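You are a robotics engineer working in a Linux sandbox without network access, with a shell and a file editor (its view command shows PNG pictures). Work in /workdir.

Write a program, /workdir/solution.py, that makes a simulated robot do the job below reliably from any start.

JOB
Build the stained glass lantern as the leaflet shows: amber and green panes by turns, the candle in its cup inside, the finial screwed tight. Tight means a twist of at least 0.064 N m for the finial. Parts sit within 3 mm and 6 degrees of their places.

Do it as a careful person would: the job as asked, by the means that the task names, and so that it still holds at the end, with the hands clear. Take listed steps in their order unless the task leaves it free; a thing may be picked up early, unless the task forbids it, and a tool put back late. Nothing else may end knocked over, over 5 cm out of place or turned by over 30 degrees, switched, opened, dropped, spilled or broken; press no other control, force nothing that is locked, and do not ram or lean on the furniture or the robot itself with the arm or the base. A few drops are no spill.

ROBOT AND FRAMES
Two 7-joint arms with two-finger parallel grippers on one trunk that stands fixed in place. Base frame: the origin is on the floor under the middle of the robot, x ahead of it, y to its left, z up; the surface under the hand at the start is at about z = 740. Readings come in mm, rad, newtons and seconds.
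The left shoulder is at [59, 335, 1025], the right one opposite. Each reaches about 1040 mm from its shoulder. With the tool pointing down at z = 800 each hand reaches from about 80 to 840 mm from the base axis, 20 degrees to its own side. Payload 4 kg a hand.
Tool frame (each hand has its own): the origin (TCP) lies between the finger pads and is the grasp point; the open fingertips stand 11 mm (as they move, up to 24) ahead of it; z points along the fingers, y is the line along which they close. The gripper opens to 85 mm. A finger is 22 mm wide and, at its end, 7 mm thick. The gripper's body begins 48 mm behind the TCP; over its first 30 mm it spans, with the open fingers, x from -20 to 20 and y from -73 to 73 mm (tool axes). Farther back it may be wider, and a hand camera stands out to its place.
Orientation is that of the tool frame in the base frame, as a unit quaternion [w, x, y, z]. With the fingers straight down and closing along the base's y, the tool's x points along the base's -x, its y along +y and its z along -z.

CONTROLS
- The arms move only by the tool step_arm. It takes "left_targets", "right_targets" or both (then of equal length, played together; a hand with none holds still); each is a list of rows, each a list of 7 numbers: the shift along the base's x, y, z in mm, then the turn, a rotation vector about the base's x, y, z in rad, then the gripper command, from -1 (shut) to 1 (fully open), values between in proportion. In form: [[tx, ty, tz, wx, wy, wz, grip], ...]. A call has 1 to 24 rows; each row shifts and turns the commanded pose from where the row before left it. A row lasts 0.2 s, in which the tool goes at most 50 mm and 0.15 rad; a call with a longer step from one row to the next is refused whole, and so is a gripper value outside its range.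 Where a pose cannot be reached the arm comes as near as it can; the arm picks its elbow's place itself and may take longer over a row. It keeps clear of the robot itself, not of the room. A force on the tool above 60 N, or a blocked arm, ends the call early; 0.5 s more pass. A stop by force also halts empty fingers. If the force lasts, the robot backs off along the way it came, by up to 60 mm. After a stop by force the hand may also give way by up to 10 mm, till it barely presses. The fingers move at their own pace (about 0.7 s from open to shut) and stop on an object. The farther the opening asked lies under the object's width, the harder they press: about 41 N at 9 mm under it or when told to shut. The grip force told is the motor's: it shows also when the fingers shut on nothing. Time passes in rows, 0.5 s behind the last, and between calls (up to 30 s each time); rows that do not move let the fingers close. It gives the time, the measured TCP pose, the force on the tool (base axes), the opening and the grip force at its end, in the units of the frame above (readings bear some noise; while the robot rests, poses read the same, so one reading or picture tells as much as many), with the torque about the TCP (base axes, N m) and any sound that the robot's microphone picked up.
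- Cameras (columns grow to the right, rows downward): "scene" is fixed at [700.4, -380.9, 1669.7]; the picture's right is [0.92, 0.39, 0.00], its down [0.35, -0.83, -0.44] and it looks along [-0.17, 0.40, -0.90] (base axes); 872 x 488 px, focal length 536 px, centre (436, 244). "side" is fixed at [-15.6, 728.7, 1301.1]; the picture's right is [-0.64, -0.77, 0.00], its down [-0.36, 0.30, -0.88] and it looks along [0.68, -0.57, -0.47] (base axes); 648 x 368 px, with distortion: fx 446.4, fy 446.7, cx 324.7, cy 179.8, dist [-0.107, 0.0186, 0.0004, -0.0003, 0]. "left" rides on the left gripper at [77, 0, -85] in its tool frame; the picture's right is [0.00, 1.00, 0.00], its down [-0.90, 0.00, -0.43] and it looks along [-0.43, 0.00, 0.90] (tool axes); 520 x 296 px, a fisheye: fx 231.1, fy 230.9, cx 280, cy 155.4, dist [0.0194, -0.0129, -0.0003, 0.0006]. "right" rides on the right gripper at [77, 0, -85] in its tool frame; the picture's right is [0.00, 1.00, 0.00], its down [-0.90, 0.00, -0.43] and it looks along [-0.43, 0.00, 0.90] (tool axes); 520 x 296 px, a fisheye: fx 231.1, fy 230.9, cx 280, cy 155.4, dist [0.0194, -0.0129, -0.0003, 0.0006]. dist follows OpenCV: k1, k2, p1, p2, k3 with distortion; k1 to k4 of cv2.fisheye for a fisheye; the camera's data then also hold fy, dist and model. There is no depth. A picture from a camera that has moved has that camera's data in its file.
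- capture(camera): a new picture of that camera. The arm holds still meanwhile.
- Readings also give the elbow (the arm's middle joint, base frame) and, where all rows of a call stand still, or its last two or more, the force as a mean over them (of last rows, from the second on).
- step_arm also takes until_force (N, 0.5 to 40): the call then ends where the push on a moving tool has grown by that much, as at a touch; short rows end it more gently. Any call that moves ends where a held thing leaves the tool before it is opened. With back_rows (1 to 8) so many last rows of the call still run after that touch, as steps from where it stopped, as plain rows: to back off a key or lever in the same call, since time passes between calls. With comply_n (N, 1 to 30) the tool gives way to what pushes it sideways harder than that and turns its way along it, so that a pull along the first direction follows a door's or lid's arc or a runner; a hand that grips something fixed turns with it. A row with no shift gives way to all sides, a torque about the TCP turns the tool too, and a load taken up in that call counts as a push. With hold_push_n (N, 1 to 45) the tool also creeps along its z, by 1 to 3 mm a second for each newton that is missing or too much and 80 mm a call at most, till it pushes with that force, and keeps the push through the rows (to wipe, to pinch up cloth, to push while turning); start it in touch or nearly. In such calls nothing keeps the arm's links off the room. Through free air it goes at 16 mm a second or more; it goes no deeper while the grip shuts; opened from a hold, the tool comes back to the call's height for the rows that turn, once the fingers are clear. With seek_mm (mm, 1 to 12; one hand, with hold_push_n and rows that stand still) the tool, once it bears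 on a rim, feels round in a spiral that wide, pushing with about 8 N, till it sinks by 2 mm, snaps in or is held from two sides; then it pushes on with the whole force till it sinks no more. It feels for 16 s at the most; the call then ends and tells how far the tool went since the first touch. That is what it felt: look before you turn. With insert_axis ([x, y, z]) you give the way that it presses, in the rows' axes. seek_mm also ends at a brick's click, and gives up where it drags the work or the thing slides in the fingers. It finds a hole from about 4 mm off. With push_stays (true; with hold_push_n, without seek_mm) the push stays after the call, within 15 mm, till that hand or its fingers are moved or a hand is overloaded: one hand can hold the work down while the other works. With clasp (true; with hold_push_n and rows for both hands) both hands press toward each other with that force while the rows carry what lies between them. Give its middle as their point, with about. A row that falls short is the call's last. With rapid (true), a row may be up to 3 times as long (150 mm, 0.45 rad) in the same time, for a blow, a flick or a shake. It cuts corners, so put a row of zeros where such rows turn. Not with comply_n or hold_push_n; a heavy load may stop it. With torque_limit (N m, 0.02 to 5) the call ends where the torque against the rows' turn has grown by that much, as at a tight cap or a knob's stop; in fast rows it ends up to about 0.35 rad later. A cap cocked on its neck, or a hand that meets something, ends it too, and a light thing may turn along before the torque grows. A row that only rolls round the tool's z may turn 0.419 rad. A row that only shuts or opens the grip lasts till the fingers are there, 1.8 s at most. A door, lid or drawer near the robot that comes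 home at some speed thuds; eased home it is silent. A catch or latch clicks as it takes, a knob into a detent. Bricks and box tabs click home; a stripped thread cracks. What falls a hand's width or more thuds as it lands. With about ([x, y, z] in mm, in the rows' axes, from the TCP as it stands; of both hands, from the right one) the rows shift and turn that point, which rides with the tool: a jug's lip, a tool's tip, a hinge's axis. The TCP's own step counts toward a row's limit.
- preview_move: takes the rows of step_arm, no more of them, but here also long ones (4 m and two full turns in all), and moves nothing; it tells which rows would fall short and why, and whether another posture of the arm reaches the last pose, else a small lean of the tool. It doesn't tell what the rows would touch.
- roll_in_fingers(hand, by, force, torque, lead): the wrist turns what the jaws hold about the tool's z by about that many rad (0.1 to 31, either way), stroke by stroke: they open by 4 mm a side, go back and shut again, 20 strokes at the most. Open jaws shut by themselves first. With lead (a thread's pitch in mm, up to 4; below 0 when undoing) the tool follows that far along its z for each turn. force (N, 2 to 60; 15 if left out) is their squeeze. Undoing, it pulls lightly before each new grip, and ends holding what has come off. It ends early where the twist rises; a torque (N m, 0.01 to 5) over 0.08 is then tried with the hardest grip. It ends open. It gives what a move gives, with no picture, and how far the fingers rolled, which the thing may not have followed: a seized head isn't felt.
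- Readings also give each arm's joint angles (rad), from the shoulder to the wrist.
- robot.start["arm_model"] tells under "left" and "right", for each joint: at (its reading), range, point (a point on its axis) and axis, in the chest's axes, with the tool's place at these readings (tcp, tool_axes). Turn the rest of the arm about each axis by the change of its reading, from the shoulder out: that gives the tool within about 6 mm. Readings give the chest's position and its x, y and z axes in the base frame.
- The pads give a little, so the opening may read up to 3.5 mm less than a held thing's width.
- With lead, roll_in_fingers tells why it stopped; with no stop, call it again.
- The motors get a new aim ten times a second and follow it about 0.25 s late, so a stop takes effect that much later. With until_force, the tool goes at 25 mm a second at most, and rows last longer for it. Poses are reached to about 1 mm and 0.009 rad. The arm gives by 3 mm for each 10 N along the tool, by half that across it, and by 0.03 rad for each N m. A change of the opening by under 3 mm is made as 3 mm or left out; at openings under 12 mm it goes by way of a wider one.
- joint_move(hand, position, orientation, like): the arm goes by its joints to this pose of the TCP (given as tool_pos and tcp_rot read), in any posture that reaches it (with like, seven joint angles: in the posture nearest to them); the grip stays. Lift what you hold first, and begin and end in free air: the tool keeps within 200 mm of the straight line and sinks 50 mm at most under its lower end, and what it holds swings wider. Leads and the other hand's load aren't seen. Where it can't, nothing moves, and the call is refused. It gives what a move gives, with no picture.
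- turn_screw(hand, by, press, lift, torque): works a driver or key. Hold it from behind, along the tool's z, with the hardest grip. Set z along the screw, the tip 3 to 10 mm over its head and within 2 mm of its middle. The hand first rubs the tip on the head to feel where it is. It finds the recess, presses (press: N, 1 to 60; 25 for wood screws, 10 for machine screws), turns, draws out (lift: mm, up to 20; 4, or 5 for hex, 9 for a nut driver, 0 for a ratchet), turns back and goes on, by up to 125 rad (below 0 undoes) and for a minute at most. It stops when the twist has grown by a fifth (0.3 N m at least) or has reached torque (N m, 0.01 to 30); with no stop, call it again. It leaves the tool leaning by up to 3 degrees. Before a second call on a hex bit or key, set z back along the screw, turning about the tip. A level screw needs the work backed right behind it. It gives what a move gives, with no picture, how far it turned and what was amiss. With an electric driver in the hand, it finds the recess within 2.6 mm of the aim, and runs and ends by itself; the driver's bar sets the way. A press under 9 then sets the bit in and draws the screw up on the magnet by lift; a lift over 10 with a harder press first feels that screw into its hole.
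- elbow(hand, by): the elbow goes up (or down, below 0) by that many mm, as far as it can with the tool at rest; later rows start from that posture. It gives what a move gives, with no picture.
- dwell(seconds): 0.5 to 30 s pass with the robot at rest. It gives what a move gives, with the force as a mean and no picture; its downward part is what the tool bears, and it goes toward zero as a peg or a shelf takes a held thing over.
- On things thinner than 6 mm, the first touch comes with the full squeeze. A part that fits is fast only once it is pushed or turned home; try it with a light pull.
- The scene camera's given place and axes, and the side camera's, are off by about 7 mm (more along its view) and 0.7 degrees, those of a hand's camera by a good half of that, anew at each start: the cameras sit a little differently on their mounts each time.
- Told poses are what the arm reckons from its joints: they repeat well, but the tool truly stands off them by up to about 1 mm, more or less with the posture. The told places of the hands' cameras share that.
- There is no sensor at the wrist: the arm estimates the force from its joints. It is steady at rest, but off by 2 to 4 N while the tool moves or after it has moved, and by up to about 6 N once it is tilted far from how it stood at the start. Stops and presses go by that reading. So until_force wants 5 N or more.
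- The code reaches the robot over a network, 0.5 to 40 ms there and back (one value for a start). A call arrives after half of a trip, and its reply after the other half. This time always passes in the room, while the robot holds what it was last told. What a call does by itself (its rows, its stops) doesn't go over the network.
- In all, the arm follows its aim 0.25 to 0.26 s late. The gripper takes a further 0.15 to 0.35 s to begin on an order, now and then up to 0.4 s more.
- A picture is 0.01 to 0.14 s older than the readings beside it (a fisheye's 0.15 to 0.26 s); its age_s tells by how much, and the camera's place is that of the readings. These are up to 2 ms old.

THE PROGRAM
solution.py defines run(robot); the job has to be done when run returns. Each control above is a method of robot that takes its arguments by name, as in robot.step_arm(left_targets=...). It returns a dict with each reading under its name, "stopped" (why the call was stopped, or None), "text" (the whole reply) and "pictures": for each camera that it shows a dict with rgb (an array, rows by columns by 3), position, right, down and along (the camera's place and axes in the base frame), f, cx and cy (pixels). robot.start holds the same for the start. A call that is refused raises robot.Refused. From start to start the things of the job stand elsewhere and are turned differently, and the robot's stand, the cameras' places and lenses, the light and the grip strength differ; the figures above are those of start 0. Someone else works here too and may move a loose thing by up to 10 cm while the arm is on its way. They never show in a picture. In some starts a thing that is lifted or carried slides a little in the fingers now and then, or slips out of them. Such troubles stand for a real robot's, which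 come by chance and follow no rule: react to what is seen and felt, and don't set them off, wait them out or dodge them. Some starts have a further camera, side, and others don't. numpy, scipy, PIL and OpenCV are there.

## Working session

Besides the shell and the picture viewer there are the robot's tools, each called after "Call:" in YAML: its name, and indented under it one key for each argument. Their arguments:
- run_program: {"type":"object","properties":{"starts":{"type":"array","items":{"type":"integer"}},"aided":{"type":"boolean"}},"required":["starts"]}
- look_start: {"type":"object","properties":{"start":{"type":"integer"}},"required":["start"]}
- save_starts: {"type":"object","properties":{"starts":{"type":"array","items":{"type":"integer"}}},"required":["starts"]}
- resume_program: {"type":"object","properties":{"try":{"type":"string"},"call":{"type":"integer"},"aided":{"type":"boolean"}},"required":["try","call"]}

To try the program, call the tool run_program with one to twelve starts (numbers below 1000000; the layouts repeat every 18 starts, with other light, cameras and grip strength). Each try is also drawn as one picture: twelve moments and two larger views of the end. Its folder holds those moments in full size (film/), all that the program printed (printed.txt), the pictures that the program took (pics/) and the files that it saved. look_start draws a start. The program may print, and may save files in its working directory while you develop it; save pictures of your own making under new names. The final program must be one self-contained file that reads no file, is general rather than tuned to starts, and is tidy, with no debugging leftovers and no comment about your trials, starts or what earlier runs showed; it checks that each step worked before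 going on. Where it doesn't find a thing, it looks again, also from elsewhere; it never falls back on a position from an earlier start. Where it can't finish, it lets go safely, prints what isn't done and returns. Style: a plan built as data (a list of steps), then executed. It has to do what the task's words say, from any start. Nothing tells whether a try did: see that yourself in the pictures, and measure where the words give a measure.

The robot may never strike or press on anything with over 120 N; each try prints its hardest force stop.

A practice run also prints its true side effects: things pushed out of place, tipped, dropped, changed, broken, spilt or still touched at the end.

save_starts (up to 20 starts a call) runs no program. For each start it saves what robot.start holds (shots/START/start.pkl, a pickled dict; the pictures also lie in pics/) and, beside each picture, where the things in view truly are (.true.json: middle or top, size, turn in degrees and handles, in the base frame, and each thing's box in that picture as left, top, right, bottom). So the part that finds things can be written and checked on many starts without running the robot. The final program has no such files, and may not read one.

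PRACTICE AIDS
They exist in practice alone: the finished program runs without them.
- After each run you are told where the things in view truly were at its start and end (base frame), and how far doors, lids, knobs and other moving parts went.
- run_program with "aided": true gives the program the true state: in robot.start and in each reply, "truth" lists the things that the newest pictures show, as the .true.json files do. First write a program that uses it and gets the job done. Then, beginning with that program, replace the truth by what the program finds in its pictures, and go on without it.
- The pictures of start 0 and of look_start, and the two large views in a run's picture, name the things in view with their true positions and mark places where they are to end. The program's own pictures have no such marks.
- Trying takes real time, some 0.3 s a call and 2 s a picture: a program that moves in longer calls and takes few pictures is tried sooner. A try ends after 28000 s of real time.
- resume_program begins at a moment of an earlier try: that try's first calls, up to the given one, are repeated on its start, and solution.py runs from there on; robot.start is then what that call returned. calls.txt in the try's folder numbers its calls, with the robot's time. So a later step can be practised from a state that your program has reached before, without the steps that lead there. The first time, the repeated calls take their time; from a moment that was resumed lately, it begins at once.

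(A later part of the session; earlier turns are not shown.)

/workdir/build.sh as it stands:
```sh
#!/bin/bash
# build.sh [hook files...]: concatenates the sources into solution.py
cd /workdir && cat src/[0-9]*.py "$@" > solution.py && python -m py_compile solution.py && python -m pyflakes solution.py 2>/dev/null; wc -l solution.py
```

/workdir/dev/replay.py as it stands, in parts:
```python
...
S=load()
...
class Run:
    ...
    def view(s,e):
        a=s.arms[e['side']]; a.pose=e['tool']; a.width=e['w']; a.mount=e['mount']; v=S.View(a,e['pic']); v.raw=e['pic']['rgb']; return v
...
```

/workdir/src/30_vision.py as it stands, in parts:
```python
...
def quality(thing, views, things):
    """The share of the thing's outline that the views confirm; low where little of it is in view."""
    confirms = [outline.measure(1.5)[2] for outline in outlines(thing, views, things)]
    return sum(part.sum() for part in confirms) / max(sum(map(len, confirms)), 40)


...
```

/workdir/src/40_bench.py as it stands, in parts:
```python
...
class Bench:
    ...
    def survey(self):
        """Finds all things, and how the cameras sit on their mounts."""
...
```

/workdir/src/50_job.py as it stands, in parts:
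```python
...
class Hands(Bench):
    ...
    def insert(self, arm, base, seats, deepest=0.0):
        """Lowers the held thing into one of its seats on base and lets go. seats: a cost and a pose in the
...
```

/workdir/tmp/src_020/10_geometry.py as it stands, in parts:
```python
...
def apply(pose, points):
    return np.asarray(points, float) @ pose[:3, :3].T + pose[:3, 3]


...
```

```bash
cd /workdir && sed -n 271,530p src/50_job.py; cat dev/hook.py dev/drop.py dev/replay.py
```

```text
            self.rise(arm)

    def put_down(self):
        arm = self.holder()
        if arm:
            self.put_aside(arm, [arm])

    def clear_hands(self):
        for arm in self.arms:
            self.park(arm)


class Job(Hands):
    """The steps of the plan. Each may be begun again after a Setback, in whatever state that left."""

    def __init__(self, robot):
        super().__init__(robot)
        self.screwed = 0.0      # rad by which the finial has been turned onto its stud

    def fetch_frame(self, arms=None, radius=605):
        """Slides the frame round the other things till it is within this radius of the arms' shoulders."""
        arms, frame = arms or self.arms, self.the("frame")
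        for _ in range(4):
            if max(arm.distance(frame.middle) for arm in arms) < radius + 10:
                return
            ahead = self.free_path(frame, arms, radius)[-1] - frame.middle[:2]
            ahead = np.append(ahead / norm(ahead), 0) @ frame.pose[:3, :3]
            ways = [(-place(grip) @ ahead / 15, grip) for _, grip in grips(frame)]
            arm = self.grasp(frame, self.by_distance(frame.middle), ways)
            for point in self.free_path(frame, arms, radius):
                if arm.feel([*(point - frame.middle[:2]), 0], step=5, force=15):
                    raise Setback("the frame is stuck")
            self.let_go(arm, spare=21)
            self.rise(arm)
            if not self.refit(frame, [self.look(arm)]):
                self.find(frame)
        raise Setback("the frame does not come along")

    def free_path(self, frame, arms, radius):
        """The points of the frame's shortest way into the radius that keeps off the other things."""
        xs, ys = np.arange(390, 800, 5.0), np.arange(-250, 300, 5.0)
        grid = box(xs, ys, (TABLE_Z,))
        arrived = np.max([arm.distance(grid) for arm in arms], axis=0) < radius
        room = gap(grid, self.besides(frame)) - 83
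        start = norm(grid - frame.middle, axis=1).argmin()
        open_nodes, parents = [(0.0, start, start)], {}
        while open_nodes:
            cost, node, parent = heapq.heappop(open_nodes)
            if node in parents:
                continue
            parents[node] = parent
            if arrived[node] and room[node] > 12:
                path = [node]
                while path[-1] != start:
                    path.append(parents[path[-1]])
                return grid[path[::4][::-1], :2]
            for dx, dy in itertools.product((-1, 0, 1), repeat=2):
                i, j = node // len(ys) + dx, node % len(ys) + dy
                if 0 <= i < len(xs) and 0 <= j < len(ys) and room[i * len(ys) + j] > min(room[start] - 1, 3):
                    squeeze = max(20 - room[i * len(ys) + j], 0) / 4
                    heapq.heappush(open_nodes, (cost + np.hypot(dx, dy) * (1 + squeeze), i * len(ys) + j, node))
        raise Setback("there is no free way for the frame")

    def can_tip(self, thing, pose):
        """Whether the left hand has the room and the reach to stand up a thing that lies in this pose."""
        arm = self.left
        lying, standing = pose @ slant_grip(thing), stood_up(pose) @ slant_grip(thing)
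        across = abs(wrap(bearing(pose[:3, 2]) - bearing(place(pose) - arm.shoulder), 180)) > 60
        above = shift(z=APPROACH + 10)
        return (across and pose[0, 3] < 620 and self.room(thing, [lying, standing]) > 12
                and arm.can_pass([self.over(arm, lying), above @ lying, lying, above @ lying,
                                  above @ standing, standing, standing @ shift(z=-50)]))

    def lay_for_tipping(self, thing):
        """Lays a thing where and how the left hand can tip it, or else where that hand can take it on."""
        on_the_left = self.left.distance(thing.middle) < 670 and thing.middle[1] > -100
        arm = self.holder() or (self.left if on_the_left else self.right)
        spots = self.spots(thing, [arm, self.left])
        poses = [shift(*spot) @ turn_z(bearing(spot - self.left.shoulder) + side) @ LYING[thing.kind]
                 for side in (90, -90) for spot in spots]
        good = (pose for pose in poses if all(self.can_tip(thing, shift(x) @ pose) for x in span(10)))
        poses = list(itertools.islice(good, 3)) + poses * (arm is self.right)
        self.carry_to(self.holder() or self.take(thing, [arm], leans=(0, -15, 15)), poses)

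    def stand_up(self, thing):
        """Stands a lying thing on its foot, by taking it at a slant and leaning the hand over the other way."""
        arm = self.holder()
        if not arm or arm.pose[2, 2] < -0.85:
            if thing.rest is UPRIGHT:
                return
            for _ in range(3):
                if not self.holder():
                    self.make_way(self.left)
                    if self.can_tip(thing, thing.pose):
                        break
                self.lay_for_tipping(thing)
            arm = self.grasp(thing, [self.left], [(0, slant_grip(thing))])
        pose = stood_up(self.origin[1])
        arm.move(at_height(arm.pose, (pose @ inv(thing.seat))[2, 3] + APPROACH + 10), step=10)
        arm.move(shift(z=APPROACH + 10) @ pose @ inv(thing.seat))
        self.set_down(arm, pose)
        self.locate(thing, self.look(arm))

    def turn_up(self, pane):
        """Takes a fallen pane by its middle, holds it upright in the left hand and takes it over with the right."""
        for _ in range(3):
            arm = self.holder() or self.take(pane, self.arms, leans=(0, -15, 15, -30, 30))
            pane.seat = min(same_pane(pane.seat), key=lambda seat: seat[0, 2] + seat[2, 0] + seat[2, 1])
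            if arm is self.left and pane.seat[0, 2] < -0.99 and pane.seat[0, 3] < 55:
                break
            self.put_aside(arm, self.arms)
        else:
            raise Setback(f"the left hand does not get the {pane.name} square")
        self.origin = self.goal = None
        self.travel(arm, HANDOVER)
        arm.move(HANDOVER @ turn_y(-90))
        tops = [pointing_down(0, 0, GRIP[pane.kind][1], yaw) for yaw in (0, 180)]
        self.grasp(pane, [self.right], [(0, top) for top in tops if (pane.pose @ top)[1, 0] < 0.5])
        arm.held = self.origin = None
        arm.jaws(opening(pane, arm.pose))
        arm.move(arm.pose @ shift(z=-130))
        arm.move(arm.pose @ turn_y(90))

    def pick(self, thing, reach, leans=(0,)):
        """Gets a thing upright into a hand that has the frame within reach, too. Returns that arm."""
        frame = self.the("frame")
        if thing.kind not in PANES:
            self.stand_up(thing)
        elif thing.rest is not UPRIGHT:
            self.turn_up(thing)
        if self.holder():
            return self.holder()
        nearest, other = self.by_distance(thing.middle)
        arms = [arm for arm in (nearest, other) if arm.distance(frame.middle) < reach + 10
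                and (arm is nearest or arm.distance(thing.middle) < 690)]
        if not arms:
            self.fetch_frame([nearest], reach)
        return self.take(thing, arms or [nearest], leans)

    def fit_round(self, kind, height):
        """Lowers the cup or the candle into the frame, with the fingers between the posts."""
        thing, frame = self.the(kind), self.the("frame")
        if thing.carrier is not frame:
            arm = self.pick(thing, reach=675)
            own = bearing((DOWN @ thing.seat)[:3, 0])
            self.insert(arm, frame, [(0, shift(z=height) @ turn_z(yaw + own)) for yaw in range(0, 360, 60)])
        self.confirm(thing)

    def fit_pane(self, colour, face):
        """Slides a pane down the grooves of a face, as far as the fingers get before the posts."""
        frame, seat = self.the("frame"), pane_seat(face)
        panes = [pane for pane in self.all(colour)
                 if pane.carrier is not frame or norm(place(pane.seat) - place(seat)) < 10]
        pane = min(panes, key=lambda pane: (pane.carrier is not frame, pane.carrier not in self.arms,
                                            pane.carrier is not None, min(a.distance(pane.middle) for a in self.arms)))
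        if pane.carrier is not frame:
            arm = self.pick(pane, reach=615, leans=(0, -12, 12))
            seats = [seat, seat @ turn_z(180)]
            costs = [10 * ((seat @ inv(pane.seat))[:2, 0] @ seat[:2, 3] > 0) for seat in seats]     # camera outside
            lowest = 11 * abs(pane.seat[0, 2]) + fingertip(arm.width)
            self.insert(arm, frame, list(zip(costs, seats)), deepest=TABLE_Z + POST_HEIGHT + lowest + 1.5)
        self.confirm(pane)

    def fit_roof(self):
        roof, frame = self.the("roof"), self.the("frame")
        if roof.carrier is not frame:
            arm = self.pick(roof, reach=650, leans=(0, -12, 12))
            self.insert(arm, frame, [(0, shift(z=107) @ turn_z(yaw)) for yaw in range(0, 360, 60)])
        self.confirm(roof)

    def twist_tight(self, arm):
        """Turns the finial between the open fingers; returns whether it no longer gives to the twist."""
        for _ in range(8):
            reply = arm.call("roll_in_fingers", by=20, force=15, torque=TIGHT, lead=PITCH)
            self.screwed += reply["fingers rolled"]
            if reply["fingers rolled"] < 0.2:
                return "torque" in (reply["stopped"] or "")
        return False

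    def screw_finial(self):
        """Sets the finial on the stud and turns it till it is down and tight. If it jams sooner, undoes it."""
        finial, roof = self.the("finial"), self.the("roof")
        if finial.carrier is not roof:
            arm, self.screwed = self.pick(finial, reach=650), 0.0
            self.insert(arm, roof, [(0, shift(z=SCREWED_HOME + THREAD) @ turn_z(yaw)) for yaw in range(0, 360, 30)])
        self.confirm(finial)
        arm, grip = self.choose_grip(finial, self.by_distance(finial.middle), grips(finial))
        self.travel(arm, finial.pose @ grip)
        arm.jaws(opening(finial, arm.pose))
        self.locate(roof, self.look(arm))
        arm.settle(shift(z=30) @ finial.pose @ grip)
        if arm.feel([0, 0, -30], force=8):
            raise Setback("the fingers met something at the finial")
        tight = self.twist_tight(arm)
        if tight and self.screwed < 0.6 * 2 * np.pi * THREAD / PITCH:
            arm.call("roll_in_fingers", by=-self.screwed - 3, force=40, lead=-PITCH)
            tight, self.screwed = False, 0.0
        arm.jaws(opening(finial, arm.pose))
        arm.move(shift(z=50) @ arm.pose, step=12)
        if not tight:
            raise Setback("the finial is not down and tight")
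        finial.seat = at_height(finial.seat, SCREWED_HOME)
        self.confirm(finial)


# ----------------------------------------------------------------------------------------- plan

PLAN = [
    ("find the parts", Job.survey, ()),
    ("set the cup into the frame", Job.fit_round, ("cup", 34.0)),
    ("set the candle into the cup", Job.fit_round, ("candle", 37.0)),
    ("bring the frame within reach of both hands", Job.fetch_frame, ()),
    *((f"slide {colour} pane {number} into the frame", Job.fit_pane, (colour, face))
      for colour, faces in (("amber", (0, 2, 4)), ("green", (1, 3, 5))) for number, face in enumerate(faces, 1)),
    ("put the roof on", Job.fit_roof, ()),
    ("screw the finial tight", Job.screw_finial, ()),
    ("take the hands away", Job.clear_hands, ()),
]
TRIES = 9


def attempt(job, action, *arguments):
    """Runs an action; returns whether it went through."""
    try:
        action(job, *arguments)
        return True
    except (Setback, job.robot.Refused) as setback:
        print("Setback:", setback)
        return False


def carry_out(job, action, arguments):
    """Tries a step again after each setback; after every third, from a fresh grip."""
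    for job.setbacks in range(TRIES):
        if attempt(job, action, *arguments):
            return True
        attempt(job, Job.recover)
        if job.setbacks % 3 == 2 and not attempt(job, Job.put_down):
            attempt(job, Job.recover)
    return False


def run(robot):
    job = Job(robot)
    for number, (_, action, arguments) in enumerate(PLAN):
        if not carry_out(job, action, arguments):
            attempt(job, Job.put_down)
            attempt(job, Job.clear_hands)
            print("Not done:", "; ".join(title for title, _, _ in PLAN[number:]))
            return
    print("The lantern is built.")


# ---- dev logging (not part of the final program)
import pickle, sys, time, traceback
LOG, TEXT, WORST = [], [], [0, 0, '']
def note(*a):
    TEXT.append(' '.join(str(x) for x in a))
def callers():
    f = sys._getframe(2); names = []
    while f:
        n = f.f_code.co_name
        if n not in ('attempt', 'carry_out', 'run', '_run', '<genexpr>', '<listcomp>', 'call', 'play', '<module>', 'main', 'wrapped'): names.append(n)
        if n == 'attempt': break
        f = f.f_back
    return '<'.join(names[:4])
class Spy:
    def __init__(s, robot): s.robot, s.start, s.Refused, s.t, s.truth, s.n = robot, robot.start, robot.Refused, 0, None, 0
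    def __getattr__(s, name):
        def call(**kw):
            r = getattr(s.robot, name)(**kw); s.n += 1
            if isinstance(r, dict):
                s.t = r.get('time_s', s.t)
                if 'right_elbow' in r and r['right_elbow'][1] < WORST[0]: WORST[:] = r['right_elbow'][1], s.n, callers()
                if name == 'elbow': note('   elbow', kw['hand'], s.t, r[kw['hand'] + '_elbow'])
                if name == 'capture': s.truth, s.pic = r.get('truth'), r['pictures'][kw['camera']]
                extra = [l for l in r['text'].split('\n') if not l.startswith(('left_', 'right_', 'left joints', 'right joints', 'time_s', 'chest', 'stops so', 'hardest', 'stopped in row', 'taken', 'every row'))]
                if extra and name not in ('elbow', 'capture'): note('   >>', name, s.t, callers(), str(extra)[:230])
            return r
        return call
NAMES = {'frame': 'lantern frame', 'cup': 'candle cup', 'candle': 'lantern candle', 'roof': 'lantern roof', 'finial': 'finial', 'rack': 'pane rack', 'amber': 'amber pane', 'green': 'green pane'}
def true_error(thing):
    c = [t for t in SPY.truth or [] if t['name'] == NAMES[thing.kind]]
    if not c: return ''
    mid = apply(thing.pose, [0, 0, c[0]['size'][2] / 2]); t = min(c, key=lambda t: norm(t['centre'] - mid))
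    return 'err %s tilt %s/%.1f' % ((mid - t['centre']).round(1).tolist(), t['tilt'], np.degrees(np.arccos(np.clip(thing.pose[2, 2], -1, 1))))
_look, _refine, _attempt, _run, _quality, _lower = Bench.look, refine, attempt, run, quality, Job.lower
def look(self, arm):
    view = _look(self, arm)
    LOG.append(dict(tag=callers(), t=SPY.t, side=arm.side, tool=arm.pose, w=arm.width, pic=SPY.pic, truth=SPY.truth, mount=arm.mount,
                    held=arm.held and self.things.index(arm.held), belief=[(t.kind, t.pose) for t in self.things]))
    note(f'[{len(LOG) - 1}] t={SPY.t:.0f} call={SPY.n} {arm.side} {LOG[-1]["tag"]} w={arm.width}', place(arm.pose).round(1).tolist())
    return view
Bench.look = look
def lower(self, arm, height):
    r = _lower(self, arm, height); note('   lower short %.1f' % r); return r
Job.lower = lower
SCORES = []
def quality(*a):
    q = _quality(*a); SCORES.append(round(float(q), 2)); return q
def refine(thing, starts, play, views, things, least):
    SCORES.clear(); before = thing.pose
    ok = _refine(thing, starts, play, views, things, least)
    note('   fit', thing.kind, play.__name__, 'OK' if ok else 'FAIL', SCORES, 'moved', (place(thing.pose) - place(before)).round(1).tolist(), true_error(thing))
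    return ok
def attempt(job, action, *arguments):
    note('==', action.__name__, *arguments, 't', SPY.t)
    try: action(job, *arguments); return True
    except (Setback, job.robot.Refused) as e:
        print(f'[{len(LOG) - 1}]', action.__name__, *arguments, '|', e); note('SETBACK', e); return False
def run(robot):
    global SPY
    SPY = Spy(robot)
    try: _run(SPY)
    except Exception: print(traceback.format_exc()[-700:])
    finally:
        note('WORST elbow', WORST); pickle.dump(LOG, open('log.pkl', 'wb')); open('notes.txt', 'w').write('\n'.join(TEXT) + '\n')

# ---- dev: drop experiment
import random
_insert = Hands.insert
def insert(job, arm, base, seats, deepest=0.0):
    thing = arm.held
    if thing.kind in PANES and base.kind == 'frame' and not getattr(thing, 'gone', 0):
        thing.gone = 1
        job.make_way(arm)
        to = job.over(arm, base.pose @ seats[0][1] @ inv(thing.seat))
        to = shift(*place(to) - place(arm.pose)) @ arm.pose
        rows = arm.course([arm.within_reach(to)], ROW_SHIFT, ROW_TURN)[0]
        k = random.randrange(1, max(len(rows) - 2, 2))
        for r in rows[k:]: r[6] = 70 / 42.5 - 1
        arm.grip = rows[-1][6]
        arm.play(rows[:k + 3]); arm.jaws(44); job.goal = base, seats[0][1]
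        raise Setback('DROP')
    return _insert(job, arm, base, seats, deepest)
Hands.insert = insert
PLAN = [p for p in PLAN if p[1] in (Job.survey, Job.fetch_frame, Job.fit_pane, Job.clear_hands)]
TRIES = 4
def carry_out(job, action, arguments, _c=carry_out):
    if not _c(job, action, arguments):
        print('FAILED', arguments); attempt(job, Job.put_down)
        for t in job.all(*PANES):
            if t.carrier is None: t.kind = t.kind.upper(); job.things.remove(t); t.kind = t.kind.lower(); o = Thing(t.kind, t.pose); o.kind = 'cup'; job.things.append(o)
    return True
import os; os.environ['OMP_NUM_THREADS']='1'
import sys,types,pickle,glob,numpy as np,cv2
sys.path.insert(0,'dev')
np.set_printoptions(precision=2,suppress=True,linewidth=220)
def load(edit=None):
    m=types.ModuleType('sol'); sys.modules['sol']=m
    s=''.join(open(f).read() for f in sorted(glob.glob('src/[0-9]*.py')))
    if edit: s=edit(s)
    exec(compile(s,'sol','exec'),m.__dict__); return m
S=load()
class FakeArm:
    def __init__(s,side): s.side=side; s.mount=np.eye(4); s.whites=[]
class Run:
        s.L=pickle.load(open(path+'/log.pkl','rb')); s.arms={k:FakeArm(k) for k in('left','right')}
        for e in s.L[:8]: s.view(e)
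    def view(s,e):
        a=s.arms[e['side']]; a.pose=e['tool']; a.width=e['w']; a.mount=e['mount']; v=S.View(a,e['pic']); v.raw=e['pic']['rgb']; return v
    def things(s,e):
        T=[S.Thing(k,p) for k,p in e['belief']]
        if e['held'] is not None and e['held'] is not False: a=s.arms[e['side']]; a.pose=e['tool']; T[e['held']].hand_over(a)
        return T
def draw(view,things,which=None,scale=3,crop=None,gamma=0.75):
    im=(255*(view.raw/255.)**gamma).astype(np.uint8)
    im=cv2.resize(im,None,fx=scale,fy=scale,interpolation=cv2.INTER_CUBIC)
    for t in (things if which is None else which):
        o=S.Outline(t,view,things)
        if len(o.points)<1: continue
        px,n=o.pixels(); off,cl,ok,_=o.measure(1.5)
        for p,c in zip(px,ok):
            cv2.circle(im,tuple(np.round(((p+.5)*scale-.5)*16).astype(int).tolist()),14,(0,255,0) if c>.5 else (255,0,0),-1,cv2.LINE_AA,4)
    if crop is not None:
        x0,y0,x1,y1=[int(c*scale) for c in crop]; im=im[y0:y1,x0:x1]
    return im
def best(thing,starts,play,views,things):
    seat=thing.seat; out=(0,seat)
    for p in starts:
        thing.pose=p; S.adjust({thing:play(thing)},views,things,reaches=(5,3,2,1.5)); q=S.quality(thing,views,things)
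        if q>out[0]: out=(q,thing.seat)
    thing.seat=seat
    return out
```

View /workdir/start0/pics/000_scene.png

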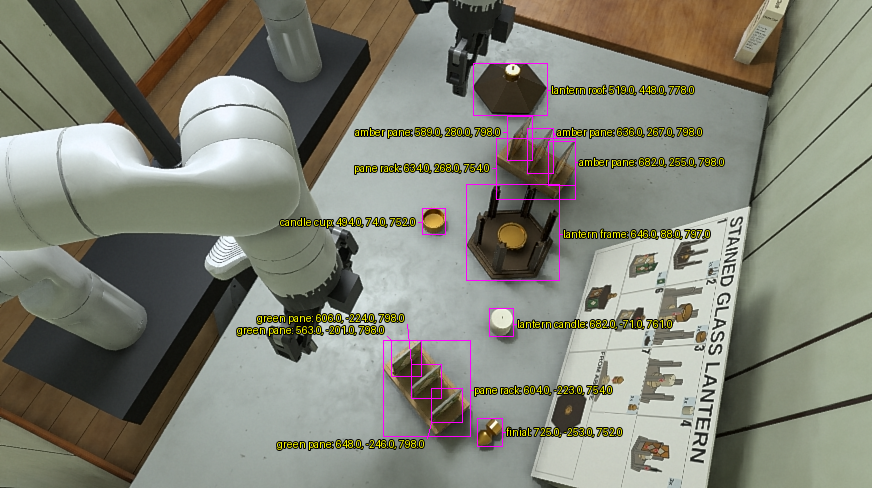

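```bash
cd /workdir && ls runs | tail -40; cat tmp/light.py; ls shots | head -100 | tr '\n' ' '
```

```text
017_start24
017_start25
017_start26
017_start27
017_start28
017_start29
017_start30
017_start31
017_start32
017_start33
017_start34
018_start0
018_start1
019_start0
020_start36
020_start38
020_start39
020_start40
020_start41
020_start42
020_start43
020_start44
020_start45
020_start46
020_start47
020_start48
021_start54
021_start55
021_start57
021_start58
021_start60
021_start62
022_start60
023_start76
024_start78
024_start79
024_start81
024_start94
024_start97
024_start99
import sys; sys.path.insert(0,'dev')
from replay import *
rows=[]
for d in glob.glob('shots/*'):
    n=int(d.split('/')[1]); s=pickle.load(open(d+'/start.pkl','rb'))
    for side in ('left','right'):
        im=s['pictures'][side]['rgb'].astype(np.float32)[20:170,150:410]
        m=im.mean(2); tint=im/(m[...,None]+1); med=np.median(tint.reshape(-1,3),0); k=(np.abs(tint-med).max(2)<0.04)&(m>np.percentile(m,30))
        hp=m-cv2.medianBlur(m,3); noise=hp[k].std()/np.median(m[k])
        g=cv2.GaussianBlur(m,(0,0),.5); e1=np.percentile(np.hypot(*np.gradient(g)),99.5)/np.percentile(np.hypot(*np.gradient(cv2.GaussianBlur(m,(0,0),2))),99.5)
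        rows.append((n,side=='left',np.percentile(im.max(2)[k],50),np.percentile(im.max(2)[k],90),med[0]/med[1],med[2]/med[1],noise*100,e1))
A=np.array(rows); names='med p90 rg bg noise sharp'.split(); print(len(A))
for j,nm in enumerate(names):
    o=np.argsort(A[:,2+j]); f=lambda I:' '.join('%d%s:%.3g'%(A[i,0],'RL'[int(A[i,1])],A[i,2+j]) for i in I)
    print(nm,np.percentile(A[:,2+j],[10,50,90]).round(2),'\n  low',f(o[:7]),'\n  high',f(o[::-1][:12]))
print(A[A[:,0]==79])
0 1 10 1000 1001 1002 1003 1004 1005 1006 1007 1008 1009 1010 1011 1012 1013 1014 1015 1016 1017 1018 1019 1020 1021 1022 1023 1024 1025 1026 1027 1028 1029 1030 1031 1032 1033 1034 1035 1036 1037 1038 1039 1040 1041 1042 1043 1044 1045 1046 1047 1048 1049 1050 1051 1052 1053 1054 1055 1056 1057 1058 1059 1060 1061 1062 1063 1064 1065 1066 1067 1068 1069 1070 1071 1072 1073 1074 1075 1076 1077 1078 11 12 13 14 15 16 17 2 3 4 5 6 7 79 8 9 
```

```bash
cd /workdir && cat > tmp/reg.py <<'EOF'
import sys; sys.path.insert(0,'dev')
from replay import *
from numpy.linalg import norm
NAMES = {'frame': 'lantern frame', 'cup': 'candle cup', 'candle': 'lantern candle', 'roof': 'lantern roof', 'finial': 'finial', 'rack': 'pane rack', 'amber': 'amber pane', 'green': 'green pane'}
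for path in sys.argv[1:]:
    R=Run(path)
    # replay the survey
    for a in R.arms.values(): a.whites=[]; a.mount=np.eye(4)
    views=[]
    for e in R.L[:8]:
        e=dict(e); e['mount']=np.eye(4); views.append(R.view(e))
    class B(S.Bench):
        def __init__(s): s.things=[]; s.setbacks=0; s.it=iter(views)
        def look_from(s,*a): return next(s.it)
    b=B()
    try: b.survey()
    except S.Setback as ex: print(path,'SETBACK',ex); continue
    truth={}
    for e in R.L[:8]:
        for t in e['truth'] or []: truth[(t['name'],tuple(np.round(np.array(t['centre'])/10)))]=t
    out=[]
    for t in b.things:
        c=[x for x in truth.values() if x['name']==NAMES[t.kind]]
        mid=S.apply(t.pose,[0,0,c[0]['size'][2]/2]); x=min(c,key=lambda x:norm(x['centre']-mid))
        out.append('%s %.2f/%.1f'%(t.kind[:3],S.quality(t,views,b.things),norm((mid-x['centre'])[:2])))
    print(path[5:],' '.join(out))
EOF
timeout 550 python tmp/reg.py runs/024_start79 runs/020_start36 runs/020_start41 runs/020_start44 runs/024_start99
```

```text
024_start79 fra 0.92/0.9 roo 0.98/1.4 rac 0.95/1.5 amb 0.62/1.0 amb 0.62/1.1 amb 0.53/1.3 rac 0.91/1.7 gre 0.60/0.7 gre 0.46/0.9 gre 0.51/1.1 cup 0.95/1.2 fin 0.92/1.2 can 0.95/0.6
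020_start36 fra 0.95/1.2 roo 0.94/0.8 rac 0.89/0.2 amb 0.67/1.6 amb 0.56/2.1 amb 0.45/1.3 rac 0.94/0.6 gre 0.68/1.5 gre 0.63/2.1 gre 0.59/1.8 cup 0.77/0.9 fin 0.94/1.3 can 0.95/1.0
020_start41 fra 0.96/0.7 roo 0.96/1.2 rac 0.90/1.1 amb 0.58/1.5 amb 0.61/1.7 amb 0.39/2.0 rac 0.91/1.2 gre 0.69/2.4 gre 0.73/2.1 gre 0.71/2.6 cup 0.77/0.8 fin 0.93/1.7 can 0.94/0.8
020_start44 fra 0.93/0.4 roo 0.94/0.6 rac 0.96/0.7 amb 0.77/1.9 amb 0.78/1.7 amb 0.75/1.5 rac 0.92/0.7 gre 0.39/2.3 gre 0.51/2.2 gre 0.56/2.2 cup 0.88/1.0 fin 0.92/1.7 can 0.93/0.2
024_start99 fra 0.94/0.7 roo 0.95/1.1 rac 0.92/0.5 amb 0.75/2.0 amb 0.60/1.7 amb 0.60/1.7 rac 0.92/1.2 gre 0.76/1.5 gre 0.75/1.3 gre 0.72/1.3 cup 0.78/1.0 fin 0.96/1.3 can 0.96/1.0
```

```bash
cd /workdir && ./build.sh dev/hook.py && cp -r src tmp/src_025
```

```text
1582 solution.py
```

Call:
run_program:
  starts: [94,78,79,1049,15,1068,1072,1042,1029,1028]
  aided: true

```text
start 94: the program ran to its end; ended at 777 s after 512 calls; force stops 0; side effects: none; picture: runs/029_start94/film.png
truly, at the start (base frame, mm): lantern frame middle [604.0, 61.0, 797.0], turned 105.0 degrees; candle cup middle [420.0, 265.0, 752.0], turned -128.0 degrees; lantern candle middle [416.0, 123.0, 761.0], turned -51.0 degrees; amber pane middle [608.0, 382.0, 798.0], turned -116.0 degrees; amber pane middle [651.0, 361.0, 798.0], turned -116.0 degrees; amber pane middle [694.0, 340.0, 798.0], turned -116.0 degrees; green pane middle [477.0, -117.0, 798.0], turned -77.0 degrees; green pane middle [524.0, -106.0, 798.0], turned -77.0 degrees; green pane middle [570.0, -95.0, 798.0], turned -77.0 degrees; lantern roof middle [629.0, 555.0, 778.0], turned -79.0 degrees; finial middle [341.0, -203.0, 752.0], turned 147.0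 degrees; pane rack middle [522.0, -106.0, 754.0], turned -77.0 degrees; pane rack middle [650.0, 362.0, 754.0], turned -116.0 degrees
truly, at the end (base frame, mm): lantern frame middle [530.0, 55.0, 797.0], turned 113.0 degrees; candle cup middle [529.0, 54.0, 786.0], turned 18.0 degrees; lantern candle middle [529.0, 53.0, 799.0], turned 111.0 degrees; amber pane middle [581.0, 77.0, 804.0], turned -67.0 degrees; amber pane middle [485.0, 88.0, 804.0], turned 53.0 degrees; amber pane middle [524.0, 0.0, 804.0], turned 173.0 degrees; green pane middle [537.0, 110.0, 804.0], turned 173.0 degrees; green pane middle [478.0, 33.0, 804.0], turned -66.0 degrees; green pane middle [575.0, 22.0, 804.0], turned 53.0 degrees; lantern roof middle [530.0, 55.0, 885.0], turned 113.0 degrees; finial middle [530.0, 55.0, 934.0], turned -97.0 degrees; pane rack middle [522.0, -107.0, 754.0], turned -76.0 degrees; pane rack middle [650.0, 362.0, 754.0], turned -116.0 degrees
[26] fit_pane amber 0 | something slipped out of the left hand
[45] fit_pane green 3 | something slipped out of the right hand
[52] fit_pane green 5 | something slipped out of the right hand
[54] fit_pane green 5 | the fingers met something at the green pane
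The lantern is built.

start 78: the program ran to its end; ended at 765 s after 494 calls; force stops 0; side effects: none; picture: runs/029_start78/film.png
truly, at the start (base frame, mm): lantern frame middle [628.0, 48.0, 797.0], turned -71.0 degrees; candle cup middle [445.0, 167.0, 752.0], turned 46.0 degrees; lantern candle middle [431.0, 0.0, 761.0], turned -62.0 degrees; amber pane middle [579.0, 219.0, 798.0], turned -76.0 degrees; amber pane middle [626.0, 231.0, 798.0], turned -76.0 degrees; amber pane middle [672.0, 243.0, 798.0], turned -76.0 degrees; green pane middle [605.0, -201.0, 798.0], turned -96.0 degrees; green pane middle [653.0, -206.0, 798.0], turned -96.0 degrees; green pane middle [701.0, -211.0, 798.0], turned -96.0 degrees; lantern roof middle [625.0, 384.0, 778.0], turned -88.0 degrees; finial middle [383.0, -220.0, 752.0], turned 38.0 degrees; pane rack middle [651.0, -206.0, 754.0], turned -96.0 degrees; pane rack middle [624.0, 231.0, 754.0], turned -76.0 degrees
truly, at the end (base frame, mm): lantern frame middle [553.0, 19.0, 797.0], turned -52.0 degrees; candle cup middle [553.0, 19.0, 786.0], turned -147.0 degrees; lantern candle middle [552.0, 19.0, 799.0], turned 115.0 degrees; amber pane middle [597.0, 53.0, 804.0], turned -51.0 degrees; amber pane middle [501.0, 39.0, 804.0], turned 68.0 degrees; amber pane middle [560.0, -36.0, 804.0], turned 8.0 degrees; green pane middle [545.0, 74.0, 804.0], turned 8.0 degrees; green pane middle [509.0, -16.0, 804.0], turned -52.0 degrees; green pane middle [605.0, -2.0, 804.0], turned 68.0 degrees; lantern roof middle [552.0, 18.0, 885.0], turned 68.0 degrees; finial middle [552.0, 18.0, 934.0], turned -176.0 degrees; pane rack middle [651.0, -206.0, 754.0], turned -96.0 degrees
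The lantern is built.

start 79: the program ran to its end; ended at 747 s after 475 calls; force stops 0; side effects: none; picture: runs/029_start79/film.png
truly, at the start (base frame, mm): lantern frame middle [692.0, 116.0, 797.0], turned 109.0 degrees; candle cup middle [527.0, 135.0, 752.0], turned -14.0 degrees; lantern candle middle [463.0, 159.0, 761.0], turned -173.0 degrees; amber pane middle [556.0, 345.0, 798.0], turned -69.0 degrees; amber pane middle [601.0, 362.0, 798.0], turned -69.0 degrees; amber pane middle [646.0, 379.0, 798.0], turned -69.0 degrees; green pane middle [495.0, -115.0, 798.0], turned -92.0 degrees; green pane middle [543.0, -117.0, 798.0], turned -92.0 degrees; green pane middle [591.0, -119.0, 798.0], turned -92.0 degrees; lantern roof middle [594.0, 573.0, 778.0], turned 150.0 degrees; finial middle [663.0, -76.0, 752.0], turned -47.0 degrees; pane rack middle [541.0, -117.0, 754.0], turned -92.0 degrees; pane rack middle [599.0, 361.0, 754.0], turned -69.0 degrees
truly, at the end (base frame, mm): lantern frame middle [536.0, 35.0, 797.0], turned 126.0 degrees; candle cup middle [537.0, 35.0, 786.0], turned 155.0 degrees; lantern candle middle [537.0, 35.0, 799.0], turned -6.0 degrees; amber pane middle [581.0, 69.0, 804.0], turned -54.0 degrees; amber pane middle [485.0, 58.0, 804.0], turned -114.0 degrees; amber pane middle [543.0, -20.0, 804.0], turned 6.0 degrees; green pane middle [530.0, 91.0, 804.0], turned 7.0 degrees; green pane middle [491.0, 2.0, 804.0], turned -54.0 degrees; green pane middle [587.0, 13.0, 804.0], turned -114.0 degrees; lantern roof middle [536.0, 35.0, 885.0], turned 7.0 degrees; finial middle [536.0, 35.0, 934.0], turned 131.0 degrees; pane rack middle [599.0, 361.0, 754.0], turned -69.0 degrees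; pane rack middle [541.0, -117.0, 754.0], turned -92.0 degrees
[19] fetch_frame | something slipped out of the left hand
[21] fetch_frame | the frame was not seen where it was expected
The lantern is built.

start 1049: the program ran to its end; ended at 1378 s after 1185 calls; force stops 0; side effects: none; picture: runs/029_start1049/film.png
truly, at the start (base frame, mm): lantern frame middle [411.0, 4.0, 797.0], turned -166.0 degrees; candle cup middle [464.0, 163.0, 752.0], turned 86.0 degrees; lantern candle middle [572.0, -86.0, 761.0], turned -128.0 degrees; amber pane middle [567.0, 163.0, 798.0], turned -129.0 degrees; amber pane middle [604.0, 133.0, 798.0], turned -129.0 degrees; amber pane middle [641.0, 103.0, 798.0], turned -129.0 degrees; green pane middle [579.0, -225.0, 798.0], turned -105.0 degrees; green pane middle [625.0, -237.0, 798.0], turned -105.0 degrees; green pane middle [672.0, -250.0, 798.0], turned -105.0 degrees; lantern roof middle [537.0, 416.0, 778.0], turned -158.0 degrees; finial middle [567.0, -397.0, 752.0], turned -1.0 degrees; pane rack middle [624.0, -237.0, 754.0], turned -105.0 degrees; pane rack middle [603.0, 134.0, 754.0], turned -129.0 degrees
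truly, at the end (base frame, mm): lantern frame middle [411.0, 4.0, 797.0], turned -166.0 degrees; candle cup middle [412.0, 4.0, 786.0], turned -162.0 degrees; lantern candle middle [412.0, 4.0, 799.0], turned 141.0 degrees; amber pane middle [452.0, 43.0, 804.0], turned -46.0 degrees; amber pane middle [358.0, 20.0, 804.0], turned 74.0 degrees; amber pane middle [424.0, -50.0, 804.0], turned -167.0 degrees; green pane middle [399.0, 59.0, 804.0], turned 13.0 degrees; green pane middle [371.0, -34.0, 804.0], turned -46.0 degrees; green pane middle [465.0, -12.0, 804.0], turned 74.0 degrees; lantern roof middle [412.0, 3.0, 885.0], turned 74.0 degrees; finial middle [452.0, -178.0, 752.0], turned -46.0 degrees; pane rack middle [623.0, -237.0, 754.0], turned -105.0 degrees
[59] screw_finial | no hand can get at the finial
[71] screw_finial | no hand can get at the finial
[83] screw_finial | no hand can get at the finial
[95] screw_finial | no hand can get at the finial
[107] screw_finial | no hand can get at the finial
[119] screw_finial | no hand can get at the finial
[131] screw_finial | no hand can get at the finial
[143] screw_finial | no hand can get at the finial
[155] screw_finial | no hand can get at the finial
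Not done: screw the finial tight; take the hands away

start 15: the program ran to its end; ended at 801 s after 531 calls; force stops 0; side effects: none; picture: runs/029_start15/film.png
truly, at the start (base frame, mm): lantern frame middle [725.0, 27.0, 797.0], turned 121.0 degrees; candle cup middle [506.0, 107.0, 752.0], turned 111.0 degrees; lantern candle middle [495.0, -67.0, 761.0], turned -121.0 degrees; amber pane middle [619.0, 233.0, 798.0], turned -94.0 degrees; amber pane middle [667.0, 230.0, 798.0], turned -94.0 degrees; amber pane middle [715.0, 227.0, 798.0], turned -94.0 degrees; green pane middle [498.0, -234.0, 798.0], turned -85.0 degrees; green pane middle [546.0, -230.0, 798.0], turned -85.0 degrees; green pane middle [594.0, -225.0, 798.0], turned -85.0 degrees; lantern roof middle [729.0, 369.0, 778.0], turned -177.0 degrees; finial middle [728.0, -248.0, 752.0], turned -22.0 degrees; pane rack middle [544.0, -230.0, 754.0], turned -85.0 degrees; pane rack middle [666.0, 230.0, 754.0], turned -94.0 degrees
truly, at the end (base frame, mm): lantern frame middle [560.0, -5.0, 797.0], turned 130.0 degrees; candle cup middle [561.0, -4.0, 786.0], turned -143.0 degrees; lantern candle middle [561.0, -4.0, 799.0], turned 0.0 degrees; amber pane middle [604.0, 31.0, 804.0], turned 130.0 degrees; amber pane middle [508.0, 15.0, 804.0], turned -110.0 degrees; amber pane middle [570.0, -60.0, 804.0], turned 10.0 degrees; green pane middle [552.0, 50.0, 804.0], turned -170.0 degrees; green pane middle [516.0, -40.0, 804.0], turned -50.0 degrees; green pane middle [612.0, -24.0, 804.0], turned 69.0 degrees; lantern roof middle [560.0, -4.0, 885.0], turned 11.0 degrees; finial middle [560.0, -4.0, 934.0], turned -63.0 degrees; pane rack middle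 [544.0, -230.0, 754.0], turned -85.0 degrees
[22] fetch_frame | something slipped out of the left hand
[24] fetch_frame | the frame was not seen where it was expected
The lantern is built.

start 1068: the program ran to its end; ended at 771 s after 495 calls; force stops 0; side effects: none; picture: runs/029_start1068/film.png
truly, at the start (base frame, mm): lantern frame middle [628.0, 48.0, 797.0], turned -71.0 degrees; candle cup middle [445.0, 167.0, 752.0], turned 46.0 degrees; lantern candle middle [431.0, 0.0, 761.0], turned -62.0 degrees; amber pane middle [579.0, 219.0, 798.0], turned -76.0 degrees; amber pane middle [626.0, 231.0, 798.0], turned -76.0 degrees; amber pane middle [672.0, 243.0, 798.0], turned -76.0 degrees; green pane middle [605.0, -201.0, 798.0], turned -96.0 degrees; green pane middle [653.0, -206.0, 798.0], turned -96.0 degrees; green pane middle [701.0, -211.0, 798.0], turned -96.0 degrees; lantern roof middle [625.0, 384.0, 778.0], turned -88.0 degrees; finial middle [383.0, -220.0, 752.0], turned 38.0 degrees; pane rack middle [624.0, 231.0, 754.0], turned -76.0 degrees; pane rack middle [651.0, -206.0, 754.0], turned -96.0 degrees; lantern leaflet middle [872.0, 38.0, 873.0], turned -86.0 degrees
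truly, at the end (base frame, mm): lantern frame middle [557.0, 15.0, 797.0], turned -59.0 degrees; candle cup middle [556.0, 14.0, 786.0], turned -153.0 degrees; lantern candle middle [556.0, 15.0, 799.0], turned 98.0 degrees; amber pane middle [605.0, 43.0, 804.0], turned -60.0 degrees; amber pane middle [509.0, 42.0, 804.0], turned 60.0 degrees; amber pane middle [558.0, -42.0, 804.0], turned 1.0 degrees; green pane middle [557.0, 71.0, 804.0], turned 1.0 degrees; green pane middle [509.0, -14.0, 804.0], turned -59.0 degrees; green pane middle [606.0, -13.0, 804.0], turned 61.0 degrees; lantern roof middle [557.0, 15.0, 885.0], turned 122.0 degrees; finial middle [557.0, 15.0, 934.0], turned -153.0 degrees; pane rack middle [651.0, -206.0, 754.0], turned -96.0 degrees
The lantern is built.

start 1072: the program ran to its end; ended at 771 s after 503 calls; force stops 0; side effects: none; picture: runs/029_start1072/film.png
truly, at the start (base frame, mm): lantern frame middle [602.0, 46.0, 797.0], turned 95.0 degrees; candle cup middle [454.0, 194.0, 752.0], turned 26.0 degrees; lantern candle middle [443.0, -63.0, 761.0], turned 121.0 degrees; amber pane middle [561.0, 200.0, 798.0], turned -78.0 degrees; amber pane middle [608.0, 210.0, 798.0], turned -78.0 degrees; amber pane middle [655.0, 219.0, 798.0], turned -78.0 degrees; green pane middle [611.0, -250.0, 798.0], turned -105.0 degrees; green pane middle [657.0, -263.0, 798.0], turned -105.0 degrees; green pane middle [704.0, -276.0, 798.0], turned -105.0 degrees; lantern roof middle [524.0, 396.0, 778.0], turned -21.0 degrees; finial middle [407.0, -166.0, 752.0], turned -41.0 degrees; pane rack middle [606.0, 209.0, 754.0], turned -78.0 degrees; pane rack middle [656.0, -263.0, 754.0], turned -105.0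 degrees
truly, at the end (base frame, mm): lantern frame middle [564.0, 3.0, 797.0], turned 75.0 degrees; candle cup middle [565.0, 4.0, 786.0], turned 128.0 degrees; lantern candle middle [565.0, 5.0, 799.0], turned -32.0 degrees; amber pane middle [604.0, 43.0, 804.0], turned -45.0 degrees; amber pane middle [510.0, 19.0, 804.0], turned 75.0 degrees; amber pane middle [577.0, -51.0, 804.0], turned 14.0 degrees; green pane middle [550.0, 58.0, 804.0], turned 15.0 degrees; green pane middle [524.0, -36.0, 804.0], turned -45.0 degrees; green pane middle [617.0, -12.0, 804.0], turned 75.0 degrees; lantern roof middle [563.0, 3.0, 885.0], turned -166.0 degrees; finial middle [563.0, 3.0, 934.0], turned 138.0 degrees; pane rack middle [656.0, -263.0, 754.0], turned -105.0 degrees
The lantern is built.

start 1042: the program ran to its end; ended at 921 s after 597 calls; force stops 0; side effects: none; picture: runs/029_start1042/film.png
truly, at the start (base frame, mm): lantern frame middle [619.0, 67.0, 797.0], turned 27.0 degrees; candle cup middle [351.0, 71.0, 752.0], turned -124.0 degrees; lantern candle middle [434.0, -29.0, 761.0], turned -161.0 degrees; amber pane middle [459.0, 237.0, 798.0], turned -54.0 degrees; amber pane middle [498.0, 265.0, 798.0], turned -54.0 degrees; amber pane middle [537.0, 293.0, 798.0], turned -54.0 degrees; green pane middle [612.0, -116.0, 798.0], turned -85.0 degrees; green pane middle [660.0, -112.0, 798.0], turned -85.0 degrees; green pane middle [708.0, -108.0, 798.0], turned -85.0 degrees; lantern roof middle [441.0, 499.0, 778.0], turned 30.0 degrees; finial middle [525.0, -265.0, 752.0], turned -163.0 degrees; pane rack middle [658.0, -112.0, 754.0], turned -85.0 degrees; pane rack middle [496.0, 264.0, 754.0], turned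 -54.0 degrees
truly, at the end (base frame, mm): 
[30] fit_pane amber 4 | something slipped out of the left hand
[42] fit_pane amber 4 | something slipped out of the right hand
[55] fit_pane green 1 | something slipped out of the right hand
The lantern is built.

start 1029: the program ran to its end; ended at 415 s after 373 calls; force stops 0; side effects: none; picture: runs/029_start1029/film.png
truly, at the start (base frame, mm): lantern frame middle [669.0, 61.0, 797.0], turned 148.0 degrees; candle cup middle [424.0, 29.0, 752.0], turned -128.0 degrees; lantern candle middle [511.0, -150.0, 761.0], turned 168.0 degrees; amber pane middle [512.0, 246.0, 798.0], turned -63.0 degrees; amber pane middle [555.0, 269.0, 798.0], turned -63.0 degrees; amber pane middle [597.0, 291.0, 798.0], turned -63.0 degrees; green pane middle [644.0, -232.0, 798.0], turned -113.0 degrees; green pane middle [688.0, -251.0, 798.0], turned -113.0 degrees; green pane middle [732.0, -270.0, 798.0], turned -113.0 degrees; lantern roof middle [625.0, 485.0, 778.0], turned -19.0 degrees; finial middle [596.0, -449.0, 752.0], turned 150.0 degrees; pane rack middle [553.0, 268.0, 754.0], turned -63.0 degrees; pane rack middle [687.0, -251.0, 754.0], turned -113.0 degrees
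truly, at the end (base frame, mm): lantern frame middle [570.0, 7.0, 797.0], turned 137.0 degrees; candle cup middle [571.0, 6.0, 786.0], turned -19.0 degrees; lantern candle middle [571.0, 6.0, 799.0], turned -80.0 degrees; amber pane middle [608.0, 48.0, 804.0], turned -43.0 degrees; amber pane middle [516.0, 20.0, 804.0], turned 77.0 degrees; amber pane middle [587.0, -46.0, 804.0], turned -163.0 degrees; green pane middle [640.0, -230.0, 798.0], turned 67.0 degrees; green pane middle [688.0, -251.0, 798.0], turned -113.0 degrees; green pane middle [732.0, -270.0, 798.0], turned -113.0 degrees; lantern roof middle [625.0, 485.0, 778.0], turned -19.0 degrees; finial middle [596.0, -449.0, 752.0], turned 150.0 degrees; pane rack middle [553.0, 268.0, 754.0], turned -63.0 degrees; pane rack middle [687.0, -250.0, 754.0], turned -113.0 degrees
[34] fit_pane green 1 | the right hand does not reach the green pane's seat
[34] fit_pane green 1 | the right hand does not reach the green pane's seat
[34] fit_pane green 1 | the right hand does not reach the green pane's seat
[37] fit_pane green 1 | the right hand does not reach the green pane's seat
[37] fit_pane green 1 | the right hand does not reach the green pane's seat
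[37] fit_pane green 1 | the right hand does not reach the green pane's seat
[40] fit_pane green 1 | the right hand does not reach the green pane's seat
[40] fit_pane green 1 | the right hand does not reach the green pane's seat
[40] fit_pane green 1 | the right hand does not reach the green pane's seat
Not done: slide green pane 1 into the frame; slide green pane 2 into the frame; slide green pane 3 into the frame; put the roof on; screw the finial tight; take the hands away

start 1028: the program ran to its end; ended at 726 s after 466 calls; force stops 0; side effects: none; picture: runs/029_start1028/film.png
truly, at the start (base frame, mm): lantern frame middle [574.0, -26.0, 797.0], turned 105.0 degrees; candle cup middle [411.0, 65.0, 752.0], turned -12.0 degrees; lantern candle middle [402.0, -46.0, 761.0], turned 102.0 degrees; amber pane middle [518.0, 167.0, 798.0], turned -86.0 degrees; amber pane middle [566.0, 171.0, 798.0], turned -86.0 degrees; amber pane middle [614.0, 174.0, 798.0], turned -86.0 degrees; green pane middle [605.0, -213.0, 798.0], turned -98.0 degrees; green pane middle [653.0, -219.0, 798.0], turned -98.0 degrees; green pane middle [701.0, -226.0, 798.0], turned -98.0 degrees; lantern roof middle [620.0, 385.0, 778.0], turned 158.0 degrees; finial middle [639.0, -335.0, 752.0], turned 97.0 degrees; pane rack middle [564.0, 171.0, 754.0], turned -86.0 degrees; pane rack middle [651.0, -219.0, 754.0], turned -98.0 degrees
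truly, at the end (base frame, mm): lantern frame middle [567.0, -15.0, 797.0], turned 109.0 degrees; candle cup middle [567.0, -16.0, 786.0], turned 130.0 degrees; lantern candle middle [567.0, -15.0, 799.0], turned -4.0 degrees; amber pane middle [577.0, 40.0, 804.0], turned -11.0 degrees; amber pane middle [514.0, -33.0, 804.0], turned 110.0 degrees; amber pane middle [609.0, -51.0, 804.0], turned 49.0 degrees; green pane middle [524.0, 21.0, 804.0], turned 49.0 degrees; green pane middle [556.0, -69.0, 804.0], turned -11.0 degrees; green pane middle [620.0, 2.0, 804.0], turned -71.0 degrees; lantern roof middle [567.0, -15.0, 885.0], turned -11.0 degrees; finial middle [567.0, -15.0, 934.0], turned -123.0 degrees; pane rack middle [651.0, -219.0, 754.0], turned -98.0 degrees
[35] fit_pane green 1 | something slipped out of the right hand
The lantern is built.
```

```bash
cd /workdir && grep -n "screw_finial" runs/029_start1049/notes.txt | head -3; awk '/== screw_finial/{c++} c==1' runs/029_start1049/notes.txt | cut -c1-260 | head -70
```

```text
139:== screw_finial t 381.3
170:== screw_finial t 506.3
200:== screw_finial t 616.6
== screw_finial t 381.3
   elbow left 387.9 [52.1, 396.0, 1440.9]
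[48] t=395 call=307 right grasp<take<lay_for_tipping<stand_up w=46.0 [567.3, -397.0, 971.6]
   fit finial on_table OK [0.91] moved [0.0, 0.1, -0.0] err [-2.1, -0.4, 0.1] tilt 89/90.0
[49] t=398 call=311 right grasp<take<lay_for_tipping<stand_up w=46.0 [567.8, -398.2, 812.2]
   fit finial on_table OK [0.98] moved [-0.8, -0.4, -0.0] err [-2.9, -0.8, 0.1] tilt 89/90.0
[50] t=406 call=318 right grasp<take<lay_for_tipping<stand_up w=24.8 [567.5, -397.5, 766.9]
   fit finial on_table OK [0.77] moved [0.3, -0.7, -0.0] err [-2.6, -1.8, 0.1] tilt 89/90.0
[51] t=413 call=325 right look_at_load<set_down<carry_to<lay_for_tipping w=24.8 [451.7, -177.7, 974.6]
   fit finial in_hand OK [0.79, 0.79, 0.79, 0.22] moved [0.1, 0.7, 0.7] err [-1.1, -1.8, 0.5] tilt 89/89.9
   lower short 0.7
[52] t=434 call=341 right grasp<take<lay_for_tipping<stand_up w=45.3 [453.2, -177.3, 972.4]
   fit finial on_table OK [0.93] moved [2.7, -3.2, 0.0] err [-2.2, -2.0, 0.1] tilt 87/90.0
[53] t=439 call=345 right grasp<take<lay_for_tipping<stand_up w=45.3 [455.2, -179.8, 812.6]
   fit finial on_table OK [0.83] moved [-0.1, -0.6, -0.0] err [-2.4, -2.5, 0.1] tilt 87/90.0
[54] t=446 call=352 right grasp<take<lay_for_tipping<stand_up w=24.8 [454.2, -180.6, 767.0]
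   fit finial on_table OK [0.77] moved [0.5, -0.3, -0.0] err [-2.2, -2.2, 0.1] tilt 87/90.0
[55] t=451 call=358 right look_at_load<set_down<carry_to<lay_for_tipping w=24.8 [451.8, -177.9, 975.3]
   fit finial in_hand OK [0.82, 0.83, 0.22, 0.3] moved [0.8, -0.1, 1.5] err [-0.9, -1.6, 1.0] tilt 87/89.6
   lower short 1.8
[56] t=473 call=374 right grasp<take<lay_for_tipping<stand_up w=45.3 [451.4, -179.1, 972.7]
   fit finial on_table OK [0.88] moved [-0.5, 0.5, 0.0] err [-1.2, -1.8, 0.1] tilt 87/90.0
[57] t=478 call=378 right grasp<take<lay_for_tipping<stand_up w=45.3 [452.8, -177.3, 812.9]
   fit finial on_table OK [0.93] moved [-0.3, -0.7, -0.0] err [-1.5, -2.5, 0.1] tilt 87/90.0
[58] t=483 call=383 right grasp<take<lay_for_tipping<stand_up w=24.8 [452.2, -178.7, 767.1]
   fit finial on_table OK [0.77] moved [0.2, 0.0, -0.0] err [-1.8, -2.2, 0.1] tilt 87/90.0
[59] t=489 call=389 right look_at_load<set_down<carry_to<lay_for_tipping w=24.8 [452.6, -177.6, 975.1]
   fit finial in_hand OK [0.84, 0.84, 0.19, 0.27] moved [0.5, 0.2, 1.0] err [-1.0, -1.8, 1.2] tilt 87/89.6
   lower short 0.9
SETBACK no hand can get at the finial
== recover t 504.1
```

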